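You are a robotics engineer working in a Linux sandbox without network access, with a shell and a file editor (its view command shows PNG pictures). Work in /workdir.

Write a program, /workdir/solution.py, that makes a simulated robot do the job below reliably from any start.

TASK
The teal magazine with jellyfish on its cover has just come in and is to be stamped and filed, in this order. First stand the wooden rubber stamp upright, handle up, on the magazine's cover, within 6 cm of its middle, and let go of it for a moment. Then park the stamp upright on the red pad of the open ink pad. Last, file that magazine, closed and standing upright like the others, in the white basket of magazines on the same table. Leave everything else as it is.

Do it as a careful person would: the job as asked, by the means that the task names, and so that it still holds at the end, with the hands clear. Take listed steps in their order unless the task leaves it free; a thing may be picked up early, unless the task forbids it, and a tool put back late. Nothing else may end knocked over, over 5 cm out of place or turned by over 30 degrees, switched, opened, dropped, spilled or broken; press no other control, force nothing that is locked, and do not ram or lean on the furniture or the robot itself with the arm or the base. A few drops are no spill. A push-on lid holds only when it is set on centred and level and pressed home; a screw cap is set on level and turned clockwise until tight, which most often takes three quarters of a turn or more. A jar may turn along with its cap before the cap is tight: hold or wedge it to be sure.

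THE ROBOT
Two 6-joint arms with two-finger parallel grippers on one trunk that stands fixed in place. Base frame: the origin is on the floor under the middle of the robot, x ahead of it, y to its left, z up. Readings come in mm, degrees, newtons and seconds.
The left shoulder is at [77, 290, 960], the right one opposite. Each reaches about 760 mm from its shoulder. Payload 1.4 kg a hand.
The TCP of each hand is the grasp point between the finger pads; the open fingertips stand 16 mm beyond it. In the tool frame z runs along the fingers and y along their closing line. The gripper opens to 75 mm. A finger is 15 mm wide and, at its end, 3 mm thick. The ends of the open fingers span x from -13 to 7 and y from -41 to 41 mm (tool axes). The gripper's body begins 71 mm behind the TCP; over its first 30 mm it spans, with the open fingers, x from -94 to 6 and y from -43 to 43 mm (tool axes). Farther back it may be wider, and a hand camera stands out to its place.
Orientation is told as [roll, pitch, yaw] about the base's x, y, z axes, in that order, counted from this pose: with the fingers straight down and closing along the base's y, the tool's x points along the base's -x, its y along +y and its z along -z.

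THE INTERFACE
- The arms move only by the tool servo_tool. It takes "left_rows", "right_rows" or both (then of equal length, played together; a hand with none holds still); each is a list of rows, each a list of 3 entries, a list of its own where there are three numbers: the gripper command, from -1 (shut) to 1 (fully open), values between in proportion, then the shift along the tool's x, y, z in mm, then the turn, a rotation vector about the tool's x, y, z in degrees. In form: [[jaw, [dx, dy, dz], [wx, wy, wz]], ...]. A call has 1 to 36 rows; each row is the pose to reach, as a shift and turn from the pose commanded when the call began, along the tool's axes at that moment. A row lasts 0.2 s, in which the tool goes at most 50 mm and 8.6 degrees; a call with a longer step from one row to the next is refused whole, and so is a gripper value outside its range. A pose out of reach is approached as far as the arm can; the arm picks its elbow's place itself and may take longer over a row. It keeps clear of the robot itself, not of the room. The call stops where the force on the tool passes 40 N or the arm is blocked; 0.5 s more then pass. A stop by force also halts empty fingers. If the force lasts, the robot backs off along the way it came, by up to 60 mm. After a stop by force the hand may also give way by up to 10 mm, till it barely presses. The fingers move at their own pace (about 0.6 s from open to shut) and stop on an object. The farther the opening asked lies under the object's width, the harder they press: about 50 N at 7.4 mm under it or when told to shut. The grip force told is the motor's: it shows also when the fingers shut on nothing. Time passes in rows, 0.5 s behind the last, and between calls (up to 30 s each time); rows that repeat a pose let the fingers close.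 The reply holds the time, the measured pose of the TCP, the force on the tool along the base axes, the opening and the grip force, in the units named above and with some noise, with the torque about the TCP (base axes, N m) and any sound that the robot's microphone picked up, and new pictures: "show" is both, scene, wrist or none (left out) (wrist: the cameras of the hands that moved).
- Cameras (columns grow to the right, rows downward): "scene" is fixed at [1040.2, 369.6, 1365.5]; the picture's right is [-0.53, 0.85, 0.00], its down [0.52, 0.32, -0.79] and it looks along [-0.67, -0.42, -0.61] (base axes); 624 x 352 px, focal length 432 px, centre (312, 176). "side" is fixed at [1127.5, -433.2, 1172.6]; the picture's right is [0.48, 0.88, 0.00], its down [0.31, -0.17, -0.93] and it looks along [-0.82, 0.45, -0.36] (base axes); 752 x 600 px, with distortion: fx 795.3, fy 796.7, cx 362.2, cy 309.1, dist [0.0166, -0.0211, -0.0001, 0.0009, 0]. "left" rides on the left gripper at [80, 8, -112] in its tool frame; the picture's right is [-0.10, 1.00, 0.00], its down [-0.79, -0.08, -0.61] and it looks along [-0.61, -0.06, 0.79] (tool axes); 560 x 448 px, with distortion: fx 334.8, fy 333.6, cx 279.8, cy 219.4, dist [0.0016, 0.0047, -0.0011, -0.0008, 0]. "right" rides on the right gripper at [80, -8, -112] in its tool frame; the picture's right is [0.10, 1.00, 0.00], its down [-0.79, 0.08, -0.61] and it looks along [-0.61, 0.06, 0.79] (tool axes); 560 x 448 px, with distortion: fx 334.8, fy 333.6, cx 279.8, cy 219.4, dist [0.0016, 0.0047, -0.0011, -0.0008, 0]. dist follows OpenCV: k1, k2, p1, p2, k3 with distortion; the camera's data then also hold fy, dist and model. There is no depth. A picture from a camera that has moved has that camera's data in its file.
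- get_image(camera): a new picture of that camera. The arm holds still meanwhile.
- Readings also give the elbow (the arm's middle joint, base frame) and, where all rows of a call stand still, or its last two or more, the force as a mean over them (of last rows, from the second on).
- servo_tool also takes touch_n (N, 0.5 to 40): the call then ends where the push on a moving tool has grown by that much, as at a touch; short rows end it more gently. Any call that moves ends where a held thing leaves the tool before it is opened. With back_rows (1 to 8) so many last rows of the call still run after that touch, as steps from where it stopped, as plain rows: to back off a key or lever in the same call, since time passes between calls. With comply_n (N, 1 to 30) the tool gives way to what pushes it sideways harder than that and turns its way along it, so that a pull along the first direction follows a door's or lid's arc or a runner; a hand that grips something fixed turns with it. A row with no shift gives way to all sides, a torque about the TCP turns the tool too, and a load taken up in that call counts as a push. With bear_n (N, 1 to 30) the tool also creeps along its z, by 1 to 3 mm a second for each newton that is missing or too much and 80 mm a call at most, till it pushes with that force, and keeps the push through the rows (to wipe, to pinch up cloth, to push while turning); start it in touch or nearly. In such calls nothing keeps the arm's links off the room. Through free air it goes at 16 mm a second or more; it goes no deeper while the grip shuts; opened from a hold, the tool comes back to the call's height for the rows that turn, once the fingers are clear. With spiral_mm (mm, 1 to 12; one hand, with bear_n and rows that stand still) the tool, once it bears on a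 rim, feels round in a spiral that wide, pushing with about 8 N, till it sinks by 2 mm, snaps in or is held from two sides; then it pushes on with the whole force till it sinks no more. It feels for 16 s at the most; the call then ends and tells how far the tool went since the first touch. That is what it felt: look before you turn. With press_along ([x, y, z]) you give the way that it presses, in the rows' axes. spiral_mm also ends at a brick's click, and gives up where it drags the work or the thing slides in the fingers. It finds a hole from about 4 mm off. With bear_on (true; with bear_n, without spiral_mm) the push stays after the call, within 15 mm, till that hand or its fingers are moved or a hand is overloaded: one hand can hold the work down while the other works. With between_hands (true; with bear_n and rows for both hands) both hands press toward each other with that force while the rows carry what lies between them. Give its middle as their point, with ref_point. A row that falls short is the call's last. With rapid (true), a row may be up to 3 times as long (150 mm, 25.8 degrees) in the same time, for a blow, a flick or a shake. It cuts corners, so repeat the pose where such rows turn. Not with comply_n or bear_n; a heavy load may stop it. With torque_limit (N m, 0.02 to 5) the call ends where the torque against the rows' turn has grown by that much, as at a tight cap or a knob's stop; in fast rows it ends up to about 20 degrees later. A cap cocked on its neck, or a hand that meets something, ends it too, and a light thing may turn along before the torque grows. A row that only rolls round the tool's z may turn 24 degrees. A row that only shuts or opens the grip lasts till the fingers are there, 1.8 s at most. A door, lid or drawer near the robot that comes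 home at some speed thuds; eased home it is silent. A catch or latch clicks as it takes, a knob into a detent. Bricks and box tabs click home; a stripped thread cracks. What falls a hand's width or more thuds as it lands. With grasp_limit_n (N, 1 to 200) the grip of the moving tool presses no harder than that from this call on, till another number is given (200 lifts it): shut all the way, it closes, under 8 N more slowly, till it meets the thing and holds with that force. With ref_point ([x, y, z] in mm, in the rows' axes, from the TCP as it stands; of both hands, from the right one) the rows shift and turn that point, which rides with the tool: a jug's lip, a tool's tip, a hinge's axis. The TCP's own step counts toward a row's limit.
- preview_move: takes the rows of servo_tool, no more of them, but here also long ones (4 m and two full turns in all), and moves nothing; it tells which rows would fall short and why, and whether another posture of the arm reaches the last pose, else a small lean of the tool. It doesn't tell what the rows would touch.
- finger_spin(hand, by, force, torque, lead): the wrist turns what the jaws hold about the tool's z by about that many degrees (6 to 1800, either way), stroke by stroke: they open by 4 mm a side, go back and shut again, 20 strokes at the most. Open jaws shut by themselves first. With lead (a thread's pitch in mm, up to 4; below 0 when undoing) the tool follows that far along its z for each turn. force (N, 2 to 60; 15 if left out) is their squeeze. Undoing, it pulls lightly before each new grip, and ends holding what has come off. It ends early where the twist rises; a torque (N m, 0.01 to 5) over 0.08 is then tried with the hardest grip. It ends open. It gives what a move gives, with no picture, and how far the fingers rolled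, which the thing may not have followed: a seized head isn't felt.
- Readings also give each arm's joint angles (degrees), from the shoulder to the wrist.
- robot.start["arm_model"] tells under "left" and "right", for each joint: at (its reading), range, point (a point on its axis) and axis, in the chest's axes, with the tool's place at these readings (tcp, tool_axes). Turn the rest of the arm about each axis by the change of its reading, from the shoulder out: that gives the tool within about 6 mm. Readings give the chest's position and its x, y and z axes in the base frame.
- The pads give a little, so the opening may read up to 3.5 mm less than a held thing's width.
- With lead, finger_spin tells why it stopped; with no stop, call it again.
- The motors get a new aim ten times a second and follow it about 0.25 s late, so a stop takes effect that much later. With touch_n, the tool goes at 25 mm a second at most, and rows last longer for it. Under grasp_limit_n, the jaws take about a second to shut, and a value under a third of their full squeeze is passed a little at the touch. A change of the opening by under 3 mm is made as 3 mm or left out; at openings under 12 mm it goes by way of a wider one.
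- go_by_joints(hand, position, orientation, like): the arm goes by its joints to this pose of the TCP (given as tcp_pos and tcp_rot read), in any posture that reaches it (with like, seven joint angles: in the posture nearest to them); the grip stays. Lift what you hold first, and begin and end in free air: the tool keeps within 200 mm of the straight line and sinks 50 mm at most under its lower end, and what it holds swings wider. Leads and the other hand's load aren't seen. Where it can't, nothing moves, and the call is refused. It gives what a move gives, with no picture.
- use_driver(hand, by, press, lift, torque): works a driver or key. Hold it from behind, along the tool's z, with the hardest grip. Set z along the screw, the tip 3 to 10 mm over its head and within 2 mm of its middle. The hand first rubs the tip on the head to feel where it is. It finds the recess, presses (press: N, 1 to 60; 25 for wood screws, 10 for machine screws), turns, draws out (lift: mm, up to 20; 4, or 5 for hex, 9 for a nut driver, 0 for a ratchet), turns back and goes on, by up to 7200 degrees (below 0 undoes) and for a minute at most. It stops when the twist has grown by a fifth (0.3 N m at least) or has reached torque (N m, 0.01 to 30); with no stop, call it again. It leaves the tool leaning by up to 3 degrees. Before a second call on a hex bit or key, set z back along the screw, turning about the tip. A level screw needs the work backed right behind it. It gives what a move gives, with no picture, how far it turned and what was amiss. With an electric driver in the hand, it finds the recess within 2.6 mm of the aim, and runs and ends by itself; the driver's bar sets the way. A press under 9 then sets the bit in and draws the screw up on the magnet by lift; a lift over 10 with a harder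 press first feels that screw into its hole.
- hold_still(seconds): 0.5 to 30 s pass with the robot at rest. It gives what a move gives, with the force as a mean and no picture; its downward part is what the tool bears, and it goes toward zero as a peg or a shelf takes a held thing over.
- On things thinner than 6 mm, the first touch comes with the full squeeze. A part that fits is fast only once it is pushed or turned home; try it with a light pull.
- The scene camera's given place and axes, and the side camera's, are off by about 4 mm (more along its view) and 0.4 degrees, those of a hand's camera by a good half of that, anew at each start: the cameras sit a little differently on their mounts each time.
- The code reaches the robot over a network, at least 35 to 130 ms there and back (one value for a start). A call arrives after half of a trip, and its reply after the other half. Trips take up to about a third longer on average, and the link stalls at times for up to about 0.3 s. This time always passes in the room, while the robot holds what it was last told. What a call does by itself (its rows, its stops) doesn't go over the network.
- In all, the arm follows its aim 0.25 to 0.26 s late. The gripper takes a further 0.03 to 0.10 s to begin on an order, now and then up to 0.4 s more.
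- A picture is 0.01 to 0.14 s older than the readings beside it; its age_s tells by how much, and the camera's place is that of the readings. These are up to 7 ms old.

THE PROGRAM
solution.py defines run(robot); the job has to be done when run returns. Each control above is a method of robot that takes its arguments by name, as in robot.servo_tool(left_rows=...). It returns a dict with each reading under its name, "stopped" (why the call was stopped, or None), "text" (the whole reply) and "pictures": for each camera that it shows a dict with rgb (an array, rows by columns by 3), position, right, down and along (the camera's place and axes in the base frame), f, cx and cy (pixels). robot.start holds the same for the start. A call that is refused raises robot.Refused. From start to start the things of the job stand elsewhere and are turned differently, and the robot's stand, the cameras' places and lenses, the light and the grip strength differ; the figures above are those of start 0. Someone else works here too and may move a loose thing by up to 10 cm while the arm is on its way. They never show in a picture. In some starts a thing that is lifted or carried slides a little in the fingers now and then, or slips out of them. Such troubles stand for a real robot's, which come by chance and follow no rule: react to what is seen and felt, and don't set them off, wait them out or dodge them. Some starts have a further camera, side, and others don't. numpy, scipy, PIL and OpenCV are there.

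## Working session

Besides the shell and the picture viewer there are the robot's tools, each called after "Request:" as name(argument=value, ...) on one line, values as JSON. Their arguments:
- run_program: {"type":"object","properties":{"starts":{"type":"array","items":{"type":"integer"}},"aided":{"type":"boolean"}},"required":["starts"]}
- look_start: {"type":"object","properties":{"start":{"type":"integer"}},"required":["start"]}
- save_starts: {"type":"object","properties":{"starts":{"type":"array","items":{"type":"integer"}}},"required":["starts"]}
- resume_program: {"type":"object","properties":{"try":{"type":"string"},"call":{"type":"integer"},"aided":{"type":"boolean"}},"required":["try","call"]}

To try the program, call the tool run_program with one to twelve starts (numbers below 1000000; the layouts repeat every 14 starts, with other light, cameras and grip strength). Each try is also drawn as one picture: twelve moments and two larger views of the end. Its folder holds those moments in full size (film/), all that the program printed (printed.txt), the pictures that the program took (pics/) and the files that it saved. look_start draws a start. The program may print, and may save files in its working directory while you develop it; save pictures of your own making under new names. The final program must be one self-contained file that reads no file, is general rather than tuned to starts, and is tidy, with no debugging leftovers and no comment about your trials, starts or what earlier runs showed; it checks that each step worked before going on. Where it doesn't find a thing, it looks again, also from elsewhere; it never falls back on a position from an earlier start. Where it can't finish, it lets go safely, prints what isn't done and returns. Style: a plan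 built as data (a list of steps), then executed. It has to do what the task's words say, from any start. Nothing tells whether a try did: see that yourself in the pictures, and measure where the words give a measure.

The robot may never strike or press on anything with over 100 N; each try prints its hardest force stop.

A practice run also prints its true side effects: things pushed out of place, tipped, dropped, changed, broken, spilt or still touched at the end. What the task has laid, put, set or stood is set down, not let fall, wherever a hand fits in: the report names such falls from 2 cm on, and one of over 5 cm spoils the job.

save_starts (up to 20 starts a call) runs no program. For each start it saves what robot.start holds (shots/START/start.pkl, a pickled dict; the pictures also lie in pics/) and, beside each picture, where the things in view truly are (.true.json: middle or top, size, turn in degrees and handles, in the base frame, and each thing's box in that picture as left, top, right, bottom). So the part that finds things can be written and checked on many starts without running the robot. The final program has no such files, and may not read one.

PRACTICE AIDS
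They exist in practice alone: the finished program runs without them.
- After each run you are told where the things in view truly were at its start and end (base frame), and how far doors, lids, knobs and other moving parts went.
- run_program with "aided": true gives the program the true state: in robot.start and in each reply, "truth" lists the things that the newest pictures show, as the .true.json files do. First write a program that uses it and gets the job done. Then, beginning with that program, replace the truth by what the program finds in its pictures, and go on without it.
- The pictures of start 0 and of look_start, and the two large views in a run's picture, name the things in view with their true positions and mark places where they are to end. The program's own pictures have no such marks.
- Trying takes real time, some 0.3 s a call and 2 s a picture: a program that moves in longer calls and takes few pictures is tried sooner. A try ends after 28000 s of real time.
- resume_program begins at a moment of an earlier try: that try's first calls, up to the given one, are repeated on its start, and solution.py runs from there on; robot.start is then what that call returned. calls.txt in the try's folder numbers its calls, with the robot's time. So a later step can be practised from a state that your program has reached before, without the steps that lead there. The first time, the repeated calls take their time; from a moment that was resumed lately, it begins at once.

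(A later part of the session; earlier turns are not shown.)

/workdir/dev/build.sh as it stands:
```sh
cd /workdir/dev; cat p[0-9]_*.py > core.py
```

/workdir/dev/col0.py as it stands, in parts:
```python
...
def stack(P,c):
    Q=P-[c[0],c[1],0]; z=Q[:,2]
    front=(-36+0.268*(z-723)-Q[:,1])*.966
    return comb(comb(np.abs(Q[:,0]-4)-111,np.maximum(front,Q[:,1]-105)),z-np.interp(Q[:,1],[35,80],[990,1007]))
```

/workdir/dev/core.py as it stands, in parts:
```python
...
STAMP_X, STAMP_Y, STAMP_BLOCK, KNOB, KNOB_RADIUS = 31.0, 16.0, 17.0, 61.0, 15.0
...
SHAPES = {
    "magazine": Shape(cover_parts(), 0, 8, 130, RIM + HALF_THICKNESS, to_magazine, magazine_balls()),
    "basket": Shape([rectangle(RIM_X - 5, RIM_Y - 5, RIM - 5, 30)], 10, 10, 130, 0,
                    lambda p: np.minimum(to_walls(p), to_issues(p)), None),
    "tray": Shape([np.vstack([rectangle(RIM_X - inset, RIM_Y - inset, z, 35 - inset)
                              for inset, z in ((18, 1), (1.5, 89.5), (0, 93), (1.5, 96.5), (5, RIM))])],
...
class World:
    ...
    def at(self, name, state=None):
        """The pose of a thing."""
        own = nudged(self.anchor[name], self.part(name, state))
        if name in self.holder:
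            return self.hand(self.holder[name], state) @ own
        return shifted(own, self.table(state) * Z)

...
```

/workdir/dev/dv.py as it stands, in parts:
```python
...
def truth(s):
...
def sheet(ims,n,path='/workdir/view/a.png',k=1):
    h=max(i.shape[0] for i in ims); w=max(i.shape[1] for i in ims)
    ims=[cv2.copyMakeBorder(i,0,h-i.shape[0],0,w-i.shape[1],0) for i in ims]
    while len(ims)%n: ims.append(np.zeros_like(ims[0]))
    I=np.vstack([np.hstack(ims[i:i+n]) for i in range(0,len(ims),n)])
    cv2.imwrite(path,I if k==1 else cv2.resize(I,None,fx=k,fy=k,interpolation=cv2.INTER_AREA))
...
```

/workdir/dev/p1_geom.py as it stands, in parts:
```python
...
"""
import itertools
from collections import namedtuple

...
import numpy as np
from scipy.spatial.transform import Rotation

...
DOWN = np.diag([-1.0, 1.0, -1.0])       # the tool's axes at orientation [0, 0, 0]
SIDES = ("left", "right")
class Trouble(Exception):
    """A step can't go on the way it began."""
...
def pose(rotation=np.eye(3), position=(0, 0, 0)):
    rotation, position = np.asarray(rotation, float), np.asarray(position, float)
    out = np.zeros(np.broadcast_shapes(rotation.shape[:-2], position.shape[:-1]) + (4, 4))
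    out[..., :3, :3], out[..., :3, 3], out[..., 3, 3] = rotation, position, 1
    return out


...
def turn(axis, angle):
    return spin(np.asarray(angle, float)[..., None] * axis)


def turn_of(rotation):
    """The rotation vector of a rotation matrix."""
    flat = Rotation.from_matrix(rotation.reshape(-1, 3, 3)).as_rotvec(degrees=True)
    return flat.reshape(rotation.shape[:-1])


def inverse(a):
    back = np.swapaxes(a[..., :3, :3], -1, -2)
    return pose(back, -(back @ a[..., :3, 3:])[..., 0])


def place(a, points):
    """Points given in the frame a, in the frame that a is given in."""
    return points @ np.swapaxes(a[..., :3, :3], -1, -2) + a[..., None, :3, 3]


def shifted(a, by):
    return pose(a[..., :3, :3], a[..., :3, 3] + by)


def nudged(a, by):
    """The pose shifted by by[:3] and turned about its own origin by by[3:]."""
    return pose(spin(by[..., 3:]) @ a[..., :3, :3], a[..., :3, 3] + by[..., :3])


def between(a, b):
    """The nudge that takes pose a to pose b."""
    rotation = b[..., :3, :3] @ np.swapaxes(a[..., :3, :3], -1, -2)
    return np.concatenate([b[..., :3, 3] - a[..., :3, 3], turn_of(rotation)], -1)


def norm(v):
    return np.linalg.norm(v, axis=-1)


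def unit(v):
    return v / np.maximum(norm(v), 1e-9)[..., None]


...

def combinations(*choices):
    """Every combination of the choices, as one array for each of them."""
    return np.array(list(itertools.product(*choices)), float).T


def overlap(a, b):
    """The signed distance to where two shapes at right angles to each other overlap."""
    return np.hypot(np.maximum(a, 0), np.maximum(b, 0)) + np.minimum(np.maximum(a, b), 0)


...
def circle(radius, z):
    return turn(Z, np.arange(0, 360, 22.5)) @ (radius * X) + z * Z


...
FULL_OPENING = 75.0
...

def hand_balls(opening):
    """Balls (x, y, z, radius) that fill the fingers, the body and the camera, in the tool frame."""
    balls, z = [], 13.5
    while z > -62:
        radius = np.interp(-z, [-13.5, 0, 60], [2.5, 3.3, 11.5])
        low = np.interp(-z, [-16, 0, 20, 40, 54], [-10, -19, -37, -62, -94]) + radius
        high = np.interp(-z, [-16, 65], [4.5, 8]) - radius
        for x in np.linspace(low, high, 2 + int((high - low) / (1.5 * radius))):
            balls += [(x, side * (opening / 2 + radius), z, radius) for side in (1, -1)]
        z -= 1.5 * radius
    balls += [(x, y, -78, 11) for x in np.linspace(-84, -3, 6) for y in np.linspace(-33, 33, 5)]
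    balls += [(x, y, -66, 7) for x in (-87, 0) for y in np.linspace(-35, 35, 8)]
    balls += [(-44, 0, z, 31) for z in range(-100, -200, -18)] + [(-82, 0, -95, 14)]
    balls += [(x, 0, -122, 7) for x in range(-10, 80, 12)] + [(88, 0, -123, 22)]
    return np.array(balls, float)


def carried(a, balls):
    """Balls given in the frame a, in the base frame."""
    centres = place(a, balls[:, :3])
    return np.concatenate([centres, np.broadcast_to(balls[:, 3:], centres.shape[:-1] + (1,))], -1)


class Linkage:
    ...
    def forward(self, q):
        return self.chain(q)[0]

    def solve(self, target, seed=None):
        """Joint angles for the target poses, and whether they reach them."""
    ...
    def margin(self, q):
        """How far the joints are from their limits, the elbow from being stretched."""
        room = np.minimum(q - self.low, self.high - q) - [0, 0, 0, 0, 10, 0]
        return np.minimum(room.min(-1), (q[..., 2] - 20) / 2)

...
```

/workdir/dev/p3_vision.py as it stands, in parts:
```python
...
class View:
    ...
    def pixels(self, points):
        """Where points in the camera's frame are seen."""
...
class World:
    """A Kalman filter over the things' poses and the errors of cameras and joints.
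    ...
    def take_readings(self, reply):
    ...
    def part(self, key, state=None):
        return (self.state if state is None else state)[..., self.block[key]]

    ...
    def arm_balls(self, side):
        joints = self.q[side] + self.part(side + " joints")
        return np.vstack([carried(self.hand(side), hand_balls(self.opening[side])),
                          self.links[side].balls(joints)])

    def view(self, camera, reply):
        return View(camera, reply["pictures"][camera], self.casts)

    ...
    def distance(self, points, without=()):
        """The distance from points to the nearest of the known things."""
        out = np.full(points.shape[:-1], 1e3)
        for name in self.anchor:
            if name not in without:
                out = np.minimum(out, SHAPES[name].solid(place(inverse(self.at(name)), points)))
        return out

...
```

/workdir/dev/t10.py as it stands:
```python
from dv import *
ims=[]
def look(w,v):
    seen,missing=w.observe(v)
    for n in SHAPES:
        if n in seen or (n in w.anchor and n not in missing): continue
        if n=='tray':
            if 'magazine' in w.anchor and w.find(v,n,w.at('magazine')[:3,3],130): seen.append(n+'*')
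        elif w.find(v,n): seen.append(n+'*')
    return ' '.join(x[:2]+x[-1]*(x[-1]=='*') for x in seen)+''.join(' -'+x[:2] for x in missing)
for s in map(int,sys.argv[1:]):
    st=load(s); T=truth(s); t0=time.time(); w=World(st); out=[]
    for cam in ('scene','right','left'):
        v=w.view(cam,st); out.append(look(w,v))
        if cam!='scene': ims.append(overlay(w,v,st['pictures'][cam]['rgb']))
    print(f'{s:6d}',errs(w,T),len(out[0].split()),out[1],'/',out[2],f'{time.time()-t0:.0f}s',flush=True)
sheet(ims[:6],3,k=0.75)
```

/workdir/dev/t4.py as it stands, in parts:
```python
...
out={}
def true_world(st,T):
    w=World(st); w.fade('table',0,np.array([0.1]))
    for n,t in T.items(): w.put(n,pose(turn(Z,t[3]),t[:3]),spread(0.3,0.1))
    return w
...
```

```bash
cd /workdir/dev; export OPENBLAS_NUM_THREADS=1
cat > p4_motion.py <<'E'
# ---------------------------------------------------------------- moving

FAST, STEADY, SLOW = (40, 6), (22, 4), (7, 1.5)         # mm and degrees a row, at the most
FRICTION = np.array([0.15, 0.5, 0.3, 0.3, 0.25, 0.2])   # how far each joint trails its aim
ROOMY = 25.0                                            # clearance beyond this is no better
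FREELY = np.array([12, 15, 15, 25, 20, 30])             # how widely detours are sought, by joint


def to_trunk(p):
    return overlap(p[..., 0] - 165, p[..., 2] - 895)


def polyline(corners, count):
    """So many points to each leg of a path of joint angles, the first corner left out."""
    t = np.linspace(0, 1, count + 1)[1:, None]
    legs = corners[..., :-1, None, :] * (1 - t) + corners[..., 1:, None, :] * t
    return legs.reshape(corners.shape[:-2] + (-1, 6))


class Arm:
    """Moves one arm in the estimated world.  Its joint angles are the true ones."""

    def __init__(self, robot, world, side):
        self.robot, self.world, self.side, self.links = robot, world, side, world.links[side]
        self.way = np.zeros(6)          # which way each joint moved last
        self.jaw = 1.0

    @property
    def hand(self):
        return self.world.hand(self.side)

    @property
    def joints(self):
        return self.world.q[self.side] + self.world.part(self.side + " joints")

    @property
    def opening(self):
        return self.world.opening[self.side]

    @property
    def held(self):
        return next((name for name, side in self.world.holder.items() if side == self.side), None)

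    def grip(self):
        """The held thing's pose in the hand."""
        return inverse(self.hand) @ self.world.at(self.held)

    def load(self):
        return carried(self.grip(), SHAPES[self.held].balls) if self.held else np.zeros((0, 4))

    # -- planning

    def clearance(self, q, opening, load=np.zeros((0, 4)), without=(), others=True):
        """How far the arm and its load keep from the things, the table, the trunk and the other arm."""
        own, links = np.vstack([hand_balls(opening), load]), self.links.balls(q)
        balls = np.concatenate([carried(self.links.forward(q), own), links], -2)
        points, radii = balls[..., :3], balls[..., 3]
        room = np.minimum(self.world.distance(points, [self.held, *without]), points[..., 2] - self.world.table())
        room[..., :-7] = np.minimum(room[..., :-7], to_trunk(points[..., :-7, :]) - 15)
        room = (room - radii).min(-1)
        if others:
            other = self.world.arm_balls(SIDES[self.side == "left"])
            apart = cKDTree(other[:, :3]).query(points[..., ::3, :])[0] - radii[..., ::3]
            room = np.minimum(room, apart.min(-1) - 70)
        return room

    def rate(self, poses, opening, **how):
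        """For each pose, the least of its clearance and its joints' margin; far below 0 out of reach."""
        q, reached = self.links.solve(poses)
        value = np.full(reached.shape, -99.0)
        value[reached] = np.minimum(self.clearance(q[reached], opening, others=False, **how),
                                    2 * self.links.margin(q[reached]))
        return np.minimum(value, ROOMY)

    def route(self, goal):
        """A short path with good clearance from the present joint angles to the goal."""
        start, opening, load = self.joints, self.opening, self.load()
        ends = self.clearance(np.array([start, goal]), opening, load)

        def costs(vias, count):
            corners = np.concatenate([np.broadcast_to(end, (len(vias), 1, 6)) if end.ndim == 1 else end
                                      for end in (start, vias, goal)], 1)
            paths = polyline(corners, count)
            room = self.clearance(paths, opening, load)
            tips = self.links.forward(paths)[..., :3, 3]
            gone = np.stack([norm(tips - self.links.forward(end)[:3, 3]) for end in (start, goal)], -1)
            lack = np.maximum(np.minimum((ends + 0.15 * gone).min(-1), ROOMY) - room, 0).max(1)
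            length = norm(np.diff(corners, axis=1) / FREELY).sum(1)
            return length + lack + 20 * (room.min(1) < min(ends.min() - 3, 6)), paths

        best = np.array([[(2 * start + goal) / 3, (start + 2 * goal) / 3]])
        direct = norm((goal - start) / FREELY)
        for width in (1.0, 0.6, 0.35, 1.5, 0.7, 0.35, 0.2, 2.0, 1.0, 0.5, 0.25):
            cost, paths = costs(best, 24)
            if cost.min() < direct + 2 or (width > 1 and cost.min() < direct + 9):
                break
            tries = np.repeat(best, 90 // len(best), 0)
            tries = tries + width * FREELY * (self.world.random.normal(size=(len(tries), 1, 6))
                                              + 0.6 * self.world.random.normal(size=tries.shape))
            tries = np.clip(np.vstack([best, tries]), self.links.low + 5, self.links.high - 5)
            best = tries[np.argsort(costs(tries, 8)[0])[:6]]
        cost, paths = costs(best, 24)
        path = paths[np.argmin(cost)]
        if self.clearance(path, opening, load).min() < min(ends.min() - 3, 6):
            raise Trouble("there is no free way for the %s arm" % self.side)
        return path

    # -- acting

    def servo(self, rows, **options):
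        reply = self.robot.servo_tool(**{self.side + "_rows": rows}, **options)
        self.world.take_readings(reply)
        return reply

    def set_jaw(self, opening, force=200, rows=4):
        """Open the fingers that wide; 0 shuts them on what is between."""
        self.jaw = 2 * opening / FULL_OPENING - 1
        self.servo([[self.jaw, [0, 0, 0], [0, 0, 0]]] * rows, grasp_limit_n=force)

    def follow(self, path, pace):
        """Go through the joint angles of a path, aiming ahead of them by the joints' friction."""
        here, offsets = self.world.q[self.side], self.world.part(self.side + " joints")
        aims = [here + self.way * FRICTION]
        for reading in path - offsets:
            moves = abs(reading - here) > 0.08
            self.way = np.where(moves, np.sign(reading - here), self.way)
            here = np.where(moves, reading, here)
            aims.append(here + self.way * FRICTION)
        poses = self.links.forward(np.array(aims))
        steps = between(poses[:-1], poses[1:])
        time = np.r_[0, np.cumsum(np.maximum(norm(steps[:, :3]) / pace[0], norm(steps[:, 3:]) / pace[1]) + 1e-6)]
        for first, last in pairs(np.linspace(0, time[-1], 2 + int(time[-1] / 20))):
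            t = np.linspace(0, 1, 3 + int(1.5 * (last - first)))
            eased = first + (last - first) * t * t * (3 - 2 * t)
            poses = self.links.forward(np.transpose([np.interp(eased, time, aim) for aim in np.transpose(aims)]))
            rows = [[self.jaw, p[:3, 3].tolist(), turn_of(p[:3, :3]).tolist()]
                    for p in inverse(poses[0]) @ poses[1:]]
            reply = self.servo(rows + rows[-1:])
            if reply["stopped"]:
                raise Trouble("the %s arm was stopped: %s" % (self.side, reply["stopped"]))
        if abs(self.world.q[self.side] - here).max() > 5:
            raise Trouble("the %s arm fell short of its aim" % self.side)

    def glide(self, *targets, pace=SLOW):
        """Move the hand in straight lines through the target poses."""
        hand = self.hand
        error = between(hand, self.links.forward(self.joints))
        poses = np.concatenate([nudged(a, np.linspace(0, 1, 13)[1:, None] * between(a, b))
                                for a, b in pairs([hand, *targets])])
        path, reached = self.links.solve(nudged(poses, error), self.joints)
        if not reached.all():
            raise Trouble("the %s arm can't reach there" % self.side)
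        self.follow(path, pace)

    def settle(self, target, within=1.5):
        """Glide to a pose and correct until the hand has come to rest on it."""
        for _ in range(4):
            if norm(between(self.hand, target) * [1, 1, 1, 1.5, 1.5, 1.5]) < within:
                break
            self.glide(target)

    def travel(self, target, pace=FAST):
        """Take the hand to a pose by a free way."""
        goal, reached = self.links.solve(target)
        if not reached:
            raise Trouble("the %s arm can't reach there" % self.side)
        self.follow(self.route(goal), pace)


E
python3 - <<'E'
s=open('p1_geom.py').read()
s=s.replace("from scipy.spatial.transform import Rotation","from scipy.spatial import cKDTree\nfrom scipy.spatial.transform import Rotation")
s=s.replace('''def combinations(*choices):''','''def pairs(items):
    return zip(items[:-1], items[1:])


def combinations(*choices):''')
s=s.replace("def hand_balls(opening):","@functools.lru_cache(maxsize=64)\ndef hand_balls(opening):").replace("import itertools\n","import functools\nimport itertools\n")
open('p1_geom.py','w').write(s)
E
sh build.sh; cat t2.py; cat > t12.py <<'E'
from t4 import *
def tilted(az,tilt,roll): return turn(Z,az)@turn(Y,-tilt)@DOWN@turn(Z,roll)
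st=load(0)
for s in range(14):
    T=truth(s); w=true_world(load(s),T); out=[]; t0=time.time()
    for side in SIDES:
        arm=Arm(None,w,side)
        tilts=np.array([20,25,30,35,40,45,50.]); rolls=np.array([0,-20,20,-40,40.]); azs=np.arange(-130,131,10.)
        t,r,a=combinations(tilts,rolls,azs); R=tilted(a,t,r)
        def table(foot,without=()):
            H=pose(R,foot+KNOB*Z); v=arm.rate(H,60.,without=without); ok=v>0
            for P in (H@pose(position=-40*Z),H@pose(position=-80*Z),shifted(H,30*Z)):
                v[ok]=np.minimum(v[ok],arm.rate(P[ok],60.,without=without))
            return v.reshape(len(tilts),len(rolls),len(azs))
        S=table(w.at('stamp')[:3,3],['stamp']); m=w.at('magazine')[:3,3]; spot=m+32*unit((arm.links.points[0]-m)*[1,1,0])+2.6*Z
        M=table(spot,['stamp']); V=np.minimum(S.max(2),M.max(2)); 
        o=f'{side[0]} '+' '.join(f'{x:3.0f}' for x in V.max(1).clip(-9))+' r0 '+f'{V[:,0].max():3.0f}'
        if side=='right':
            P=table(w.at('pad')[:3,3]+14*Z,['stamp','pad']); best={}
            for i in range(len(tilts)):
                for j in range(len(rolls)):
                    J=np.minimum(M[i,j][:,None],P[i,j][None,:]); D=(azs[None,:]-azs[:,None])%180
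                    for d in range(0,180,10): best[d]=max(best.get(d,-99),J[D==d].max())
            o+=' pad '+' '.join(f'{max(x,-9):.0f}' for x in best.values())
        out.append(o)
    print(s,' | '.join(out),f'{time.time()-t0:.0f}s',flush=True)
E
python3 t12.py
```

```text
from col0 import *
import itertools
np.set_printoptions(precision=0,suppress=True,linewidth=150)
st=load(0); L=Arm(st,'left')
S,nf=hand_spheres(50)
for c,cy in ((560,-60),(610,-10)):
  wb=(c-80,cy+310); tb=(c-50,cy)
  out=[]
  for gx,psi,tx,ty,flip in itertools.product((-82,-60,-40,-20,0),(0,-15,-30,-45,-60),(0,10,20,30,40),(0,10,20,30),(1,-1)):
    z=rot([0,0,1],psi)@[1,0,0]; x=flip*(rot([0,0,1],psi)@[0,-1,0]); Rg=np.array([x,np.cross(z,x),z]).T
    T=rot([1,0,0],tx)@rot([0,1,0],ty); R=T@Rg; p=np.array([c+gx,cy+137.5-18,820.])
    W=S[:,:3]@R.T+p
    d=min((f(W,cc)-S[:,3]).min() for f,cc in ((basket,tb),(basket,wb),(stack,wb)))
    if d<3: continue
    q,e=L.ik(p,R,[10,40,100,0,90,90*flip*np.sign(1)])
    if e>1: q,e=L.ik(p,R,[10,40,100,0,90,-90*flip])
    if e>1: continue
    K=link_spheres(L,q); d=min(d,min((f(K[:,:3],cc)-K[:,3]).min() for f,cc in ((basket,tb),(basket,wb),(stack,wb))))
    if d<3: continue
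    # filing
    ok=[]
    for lift,ang in ((0,78),(125,85)):
        Rm=rot([1,0,0],ang); b=np.array([wb[0],wb[1]-45,723+lift]); pf=b+Rm@[gx,275-18,0]
        q2,e=L.ik(pf,Rm@Rg,[0,10,120,0,90,0]); ok.append(L.margin(q2) if e<1 else -1)
    if min(ok)<0: continue
    out.append((round(d,1),gx,psi,tx,ty,flip,round(np.degrees(np.arccos(T[2,2]))),q.round(),np.round(ok)))
  print(c,cy,len(out))
  for gx in (-82,-60,-40,-20,0):
    for lim in (15,23,32,45):
      o=[x for x in out if x[1]==gx and x[6]<=lim]
      if o: print('  ',max(o,key=lambda x:x[0]))
0 l  -9  -9  -9  -6  23  25  25 r0  25 | r  -6  15  25  25  25  25  25 r0  25 pad 25 25 25 25 25 25 25 25 25 25 25 25 25 25 25 25 25 25 2s
1 l  -9  -1   4   1  -0  -0  -0 r0  -0 | r   1   1  -0  -0  -0  -0  -0 r0   0 pad 25 25 25 25 25 25 25 25 25 25 25 25 25 25 25 25 25 25 2s
2 l  -9  -9  -9  11  25  25  25 r0  24 | r  25  25  25  25  25  25  25 r0  25 pad 25 25 25 25 25 25 25 25 25 25 25 25 25 25 25 25 25 25 2s
3 l  -9  -2  20  19  17  20  23 r0  19 | r  25  25  21  16  17  18  18 r0  19 pad 25 25 25 25 25 25 25 25 25 25 25 25 25 25 25 25 25 25 2s
4 l  -9  -3  21  25  25  25  25 r0  21 | r  25  25  25  25  23  22  21 r0  23 pad 25 25 25 25 25 25 25 25 25 25 25 25 25 25 25 25 25 25 2s
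5 l  -9  -9  -3  11  12   9   9 r0  12 | r  -9  -9  -0  -0   3   4   4 r0   3 pad 12 12 12 12 12 12 12 12 11 11 11 11 11 11 8 12 12 12 1s
6 l  -9  -9  -9   8  11  14  12 r0   6 | r  16  14  13  10   8   9   9 r0   6 pad 25 25 25 25 25 25 25 25 25 25 25 25 25 25 25 25 25 25 2s
7 l  -9  -2   7  14  15  13  11 r0  15 | r  14   9  13  14  15  13  11 r0  15 pad 25 25 25 25 25 25 25 25 25 25 25 25 25 25 25 25 25 25 2s
8 l   1  24  21  20  20  18  17 r0  20 | r  15  20  23  23  25  25  25 r0  25 pad 25 25 25 25 25 25 25 25 25 25 25 25 25 25 25 25 25 25 2s
9 l   1  25  25  25  25  25  19 r0  22 | r  17  25  25  25  25  25  25 r0  21 pad 25 25 25 25 25 25 25 25 25 25 25 25 25 25 25 25 25 25 3s
10 l  -9  -9  -9   7   6   7   8 r0   1 | r  12  11   9   9   8   9   8 r0  11 pad 25 25 25 25 25 25 25 25 25 25 25 25 25 25 25 25 25 25 2s
11 l  -9  -9  -2  25  25  25  25 r0  25 | r  -9  -9  15  25  25  25  25 r0  25 pad 25 25 25 25 25 25 25 25 25 25 25 25 25 25 25 25 25 25 2s
12 l  -9  -9  -2   5   5   1   1 r0   4 | r  -9  -9   1   5   5   1   1 r0   4 pad 25 25 25 25 25 25 25 25 25 25 25 25 25 25 25 25 25 25 2s
13 l   1  25  25  25  25  25  17 r0  18 | r  17  25  25  25  25  25  25 r0  21 pad 25 25 25 25 25 25 25 25 25 25 25 25 25 25 25 25 25 25 2s
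```

```bash
cd /workdir/dev; export OPENBLAS_NUM_THREADS=1
cat > t13.py <<'E'
from t4 import *
def tilted(az,tilt,roll): return turn(Z,az)@turn(Y,-tilt)@DOWN@turn(Z,roll)
for s in (1,12,5,10,6,7):
    T=truth(s); w=true_world(load(s),T); print(s,'stamp-tray',np.array(T['stamp'][:2])-T['tray'][:2],'stamp',T['stamp'],'mag',T['magazine'][:2])
    for side in SIDES:
      for op in (48.,):
        arm=Arm(None,w,side)
        tilts=np.array([0,10,20,25,30,35,40,45,50.]); rolls=np.array([0,-20,20,-40,40.]); azs=np.arange(-130,131,10.)
        t,r,a=combinations(tilts,rolls,azs); R=tilted(a,t,r)
        def table(foot,without=()):
            H=pose(R,foot+KNOB*Z); v=arm.rate(H,op,without=without); ok=v>0
            for P in (H@pose(position=-40*Z),H@pose(position=-80*Z),shifted(H,30*Z)):
                v[ok]=np.minimum(v[ok],arm.rate(P[ok],op,without=without))
            return v.reshape(len(tilts),len(rolls),len(azs))
        S=table(w.at('stamp')[:3,3],['stamp']); m=w.at('magazine')[:3,3]; spot=m+38*unit((arm.links.points[0]-m)*[1,1,0])+2.6*Z
        M=table(spot,['stamp'])
        print('  ',side[0],op,'S',' '.join(f'{max(x.max(),-9):.0f}({rolls[x.argmax()//len(azs)]:.0f},{azs[x.argmax()%len(azs)]:.0f})' for x in S),'| r0',S[:,0].max(1).clip(-9).round(),'M',M.max((1,2)).clip(-9).round())
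E
python3 t13.py
```

```text
1 stamp-tray [-168.  -35.] stamp (342.0, -95.0, 720, 89.0) mag (560.0, -60.0)
   l 48.0 S 16(40,-120) 12(40,-120) 8(40,-120) 7(40,-120) 5(40,-120) 3(40,-70) 3(40,-80) 3(40,-80) 3(40,-80) | r0 [ 1. -3.  0. -1. -2. -0. -1. -0.  0.] M [-9. -9. -9. -0. 25. 25. 25. 25. 25.]
   r 48.0 S 10(-40,110) 8(-40,110) 3(-40,100) 3(-40,100) 2(-40,70) 3(-40,70) 3(-40,80) 3(-40,80) 3(-40,80) | r0 [ 1. -3.  0. -1. -2. -0. -1. -0.  0.] M [-9. -1. 25. 25. 25. 25. 25. 25. 25.]
12 stamp-tray [-167.   -2.] stamp (393.0, -12.0, 720, 96.0) mag (610.0, -10.0)
   l 48.0 S 13(40,-120) 7(40,-110) 4(40,-110) 3(40,-110) 6(0,0) 5(20,20) 5(-40,-30) 3(0,30) 3(0,-30) | r0 [-0. -4. -1.  3.  6.  5.  4.  3.  3.] M [-9. -9. -9. -9. 11. 25. 25. 25. 25.]
   r 48.0 S 9(-20,130) 7(-40,110) 4(-40,110) 3(-40,110) 6(0,0) 5(20,20) 5(-40,-30) 3(0,-30) 3(0,30) | r0 [-0. -4. -1.  3.  6.  5.  4.  3.  3.] M [-9. -9. -9. -6. 21. 25. 25. 25. 25.]
5 stamp-tray [-65. 147.] stamp (495.0, 137.0, 720, -162.0) mag (610.0, -10.0)
   l 48.0 S 2(20,110) -2(-40,50) 2(0,-40) 7(0,-40) 7(-20,-70) 8(20,-20) 11(0,-30) 12(0,-30) 12(20,-20) | r0 [ 2. -4.  2.  7.  5.  8. 11. 12. 11.] M [-9. -9. -9. -9. 11. 25. 25. 25. 25.]
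   r 48.0 S -9(0,-130) -9(0,-130) -9(0,-130) -9(0,-130) -1(-40,80) -1(20,0) 3(20,0) 9(20,-10) 9(20,-10) | r0 [-9. -9. -9. -9. -9. -8. -6. -2.  2.] M [-9. -9. -9. -6. 21. 25. 25. 25. 25.]
10 stamp-tray [-65. 180.] stamp (445.0, 70.0, 720, 154.0) mag (560.0, -110.0)
   l 48.0 S 2(20,-130) 8(20,-40) 14(40,-20) 13(40,-20) 12(40,-20) 10(40,0) 10(40,0) 10(40,0) 10(40,10) | r0 [0. 8. 2. 4. 2. 3. 4. 5. 6.] M [-9. -9. -9. -9. -3. 18. 25. 25. 25.]
   r 48.0 S -5(0,-60) 7(40,-20) 14(40,-20) 13(40,-20) 12(40,-20) 11(-40,60) 10(40,0) 10(40,0) 10(40,10) | r0 [-5. -9.  7. 11.  4.  3.  4.  5.  6.] M [-9.  5. 25. 25. 25. 25. 25. 25. 25.]
6 stamp-tray [-175.   70.] stamp (335.0, -40.0, 720, -83.0) mag (560.0, -110.0)
   l 48.0 S 22(40,-120) 19(40,-120) 12(40,-110) 11(40,-110) 12(-40,-60) 11(40,-90) 11(40,-100) 12(-40,-70) 12(-40,-70) | r0 [ 8.  4.  5.  4.  3.  7.  7. 10. 10.] M [-9. -9. -9. -9. -4. 18. 25. 25. 25.]
   r 48.0 S 25(-20,120) 24(-40,110) 17(-40,100) 15(-40,100) 13(-40,100) 12(-40,60) 13(-40,60) 13(-40,60) 14(-40,60) | r0 [21. 14.  6.  4.  3.  7.  4.  5.  6.] M [-9.  5. 25. 25. 25. 25. 25. 25. 25.]
7 stamp-tray [-79. 151.] stamp (431.0, 91.0, 720, 77.0) mag (560.0, -60.0)
   l 48.0 S 1(40,-110) 4(0,-40) 12(-20,-60) 15(-20,-60) 17(0,-30) 17(0,-30) 16(0,-20) 15(0,-10) 15(20,-20) | r0 [ 0.  4. 10. 14. 17. 17. 16. 15. 15.] M [-9. -9. -9. -1. 25. 25. 25. 25. 25.]
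   r 48.0 S -5(-20,-80) 17(-40,110) 15(-20,120) 10(-20,120) 11(0,-20) 16(0,-20) 16(0,-20) 15(0,-10) 15(20,-20) | r0 [-5. -9.  3.  6. 11. 16. 16. 15. 15.] M [-9. -0. 25. 25. 25. 25. 25. 25. 25.]
```

```bash
cd /workdir/dev; export OPENBLAS_NUM_THREADS=1
cat > t14.py <<'E'
from t4 import *
from scipy.optimize import least_squares
def tilted(az,tilt,roll): return turn(Z,az)@turn(Y,-tilt)@DOWN@turn(Z,roll)
for s in (1,12):
    T=truth(s); w=true_world(load(s),T); arm=Arm(None,w,'right')
    for az,t,r in ((0,30,0),(0,40,0),(30,40,0),(60,35,0),(90,30,0),(60,35,-40)):
        H=pose(tilted(az,t,r),w.at('stamp')[:3,3]+KNOB*Z); o=[]
        for P in (H,H@pose(position=-40*Z),H@pose(position=-80*Z),shifted(H,30*Z)):
            q,ok=arm.links.solve(P); hb=hand_balls(48.); B=np.vstack([carried(P,hb),arm.links.balls(q)[:12]])
            d=w.distance(B[:,:3],['stamp'])-B[:,3]; i=d.argmin()
            o.append(f'{d.min():.0f}@{hb[i,[0,2]].round() if i<len(hb) else "link"} tr{(to_trunk(B[:,:3])-B[:,3]).min():.0f} m{arm.links.margin(q):.0f}')
        print(s,az,t,r,' | '.join(o))
ims=[]
for s in (3,6,7,11):
    st=load(s); T=truth(s); w=true_world(st,T); v=w.view('scene',st); w.fit(v,list(T))
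    I=np.ascontiguousarray((255*(st['pictures']['scene']['rgb'][:,:,::-1]/255.)**0.6).astype(np.uint8))
    C=np.array(list(itertools.product((-20,140),(-420,420),(830,890))),float)
    for a in C:
        for b in C:
            if (a!=b).sum()==1:
                for p in v.pixels(place(inverse(w.eye(v)),np.linspace(a,b,40))): cv2.circle(I,tuple(np.round(p*16).astype(int).tolist()),10,(0,255,255),-1,cv2.LINE_AA,4)
    ims.append(I[:200])
sheet(ims,2)
E
python3 t14.py
```

```text
1 0 30 0 7@[-36. -24.] tr17 m44 | 36@[-11.  10.] tr-3 m43 | 61@[-9. 14.] tr-4 m44 | 15@[-18.  -4.] tr17 m46
1 0 40 0 15@[-36. -24.] tr9 m36 | 41@[-11.  10.] tr-17 m34 | 69@[-9. 14.] tr-37 m34 | 15@[-11.  10.] tr9 m38
1 30 40 0 2@[-36. -24.] tr28 m29 | 27@[-11.  10.] tr6 m25 | 54@[-9. 14.] tr-16 m23 | 4@[-11.  10.] tr28 m31
1 60 35 0 -5@[-28. -16.] tr84 m37 | 11@[-13.   6.] tr72 m34 | 34@[-9. 14.] tr61 m34 | -1@[-15.   1.] tr84 m39
1 90 30 0 -8@[-13. -34.] tr130 m50 | 1@[ 2. -4.] tr130 m50 | 19@[ 2. 14.] tr130 m51 | -1@[ 1. -9.] tr130 m52
1 60 35 -40 5@[ -0. -24.] tr93 m31 | 13@[ 2. 14.] tr81 m29 | 36@[ 2. 14.] tr76 m28 | 2@[ 2. 10.] tr93 m33
12 0 30 0 6@[-36. -24.] tr68 m42 | 35@[-11.  10.] tr48 m43 | 60@[-9. 14.] tr31 m43 | 14@[-18.  -4.] tr68 m41
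12 0 40 0 14@[-36. -24.] tr60 m47 | 40@[-11.  10.] tr34 m48 | 68@[-9. 14.] tr8 m47 | 14@[-11.  10.] tr60 m46
12 30 40 0 1@[-36. -24.] tr79 m51 | 25@[-11.  10.] tr57 m48 | 51@[-9. 14.] tr35 m44 | 3@[-11.  10.] tr79 m50
12 60 35 0 -6@[-28. -16.] tr135 m48 | 10@[-13.   6.] tr123 m50 | 30@[-2. 14.] tr112 m51 | -2@[-13.   6.] tr135 m47
12 90 30 0 -9@[-13. -34.] tr181 m41 | -0@[ 2. -4.] tr181 m41 | 18@[ 2. 14.] tr181 m41 | -2@[ 1. -9.] tr181 m40
12 60 35 -40 4@[ -0. -24.] tr129 m50 | 12@[ 2. 14.] tr132 m50 | 34@[ 2. 14.] tr125 m48 | 1@[ 2. 10.] tr144 m49
```

View /workdir/view/a.png

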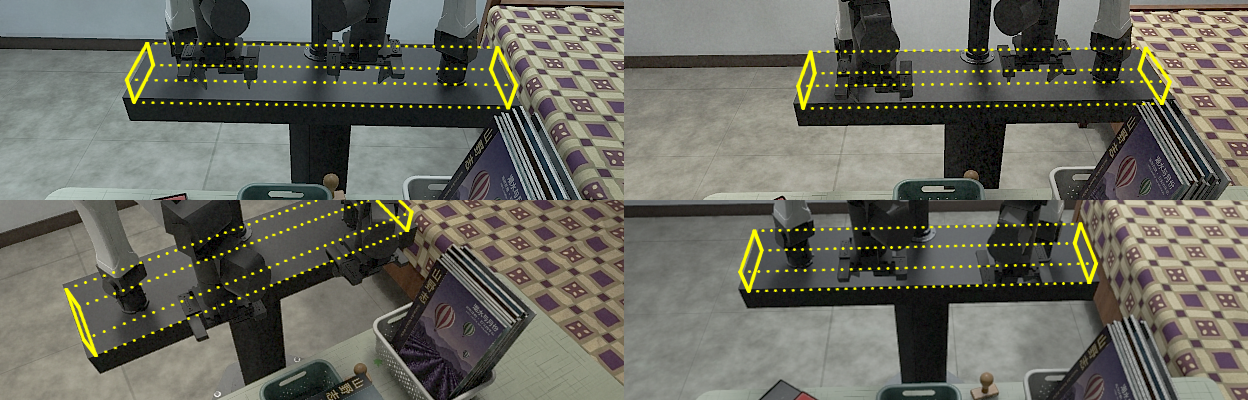

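```bash
cd /workdir/dev; export OPENBLAS_NUM_THREADS=1
cat > t15.py <<'E'
from t4 import *
from scipy.optimize import least_squares
obs=[(0,'side',(546,211),1),(3,'scene',(511,107),1),(2,'side',(413,454),-1),(3,'scene',(122,97),-1),(7,'scene',(94,158),-1),(11,'scene',(740-624,288-200),-1)]
V=[]
for s,c,p,sg in obs:
    st=load(s); w=World(st); V.append((w.view(c,st),np.array(p),sg))
f=lambda x:np.concatenate([v.pixels(place(inverse(v.told),np.array([[x[0],sg*x[1],x[2]]])))[0]-p for v,p,sg in V])
r=least_squares(f,[150,420,860]); print(r.x,r.fun)
E
python3 t15.py
```

```text
[167.29 427.29 857.19] [-0.44  1.68  4.22 -0.34 -0.68 -1.07  1.35  3.53 -3.08 -0.89  2.58  0.31]
```

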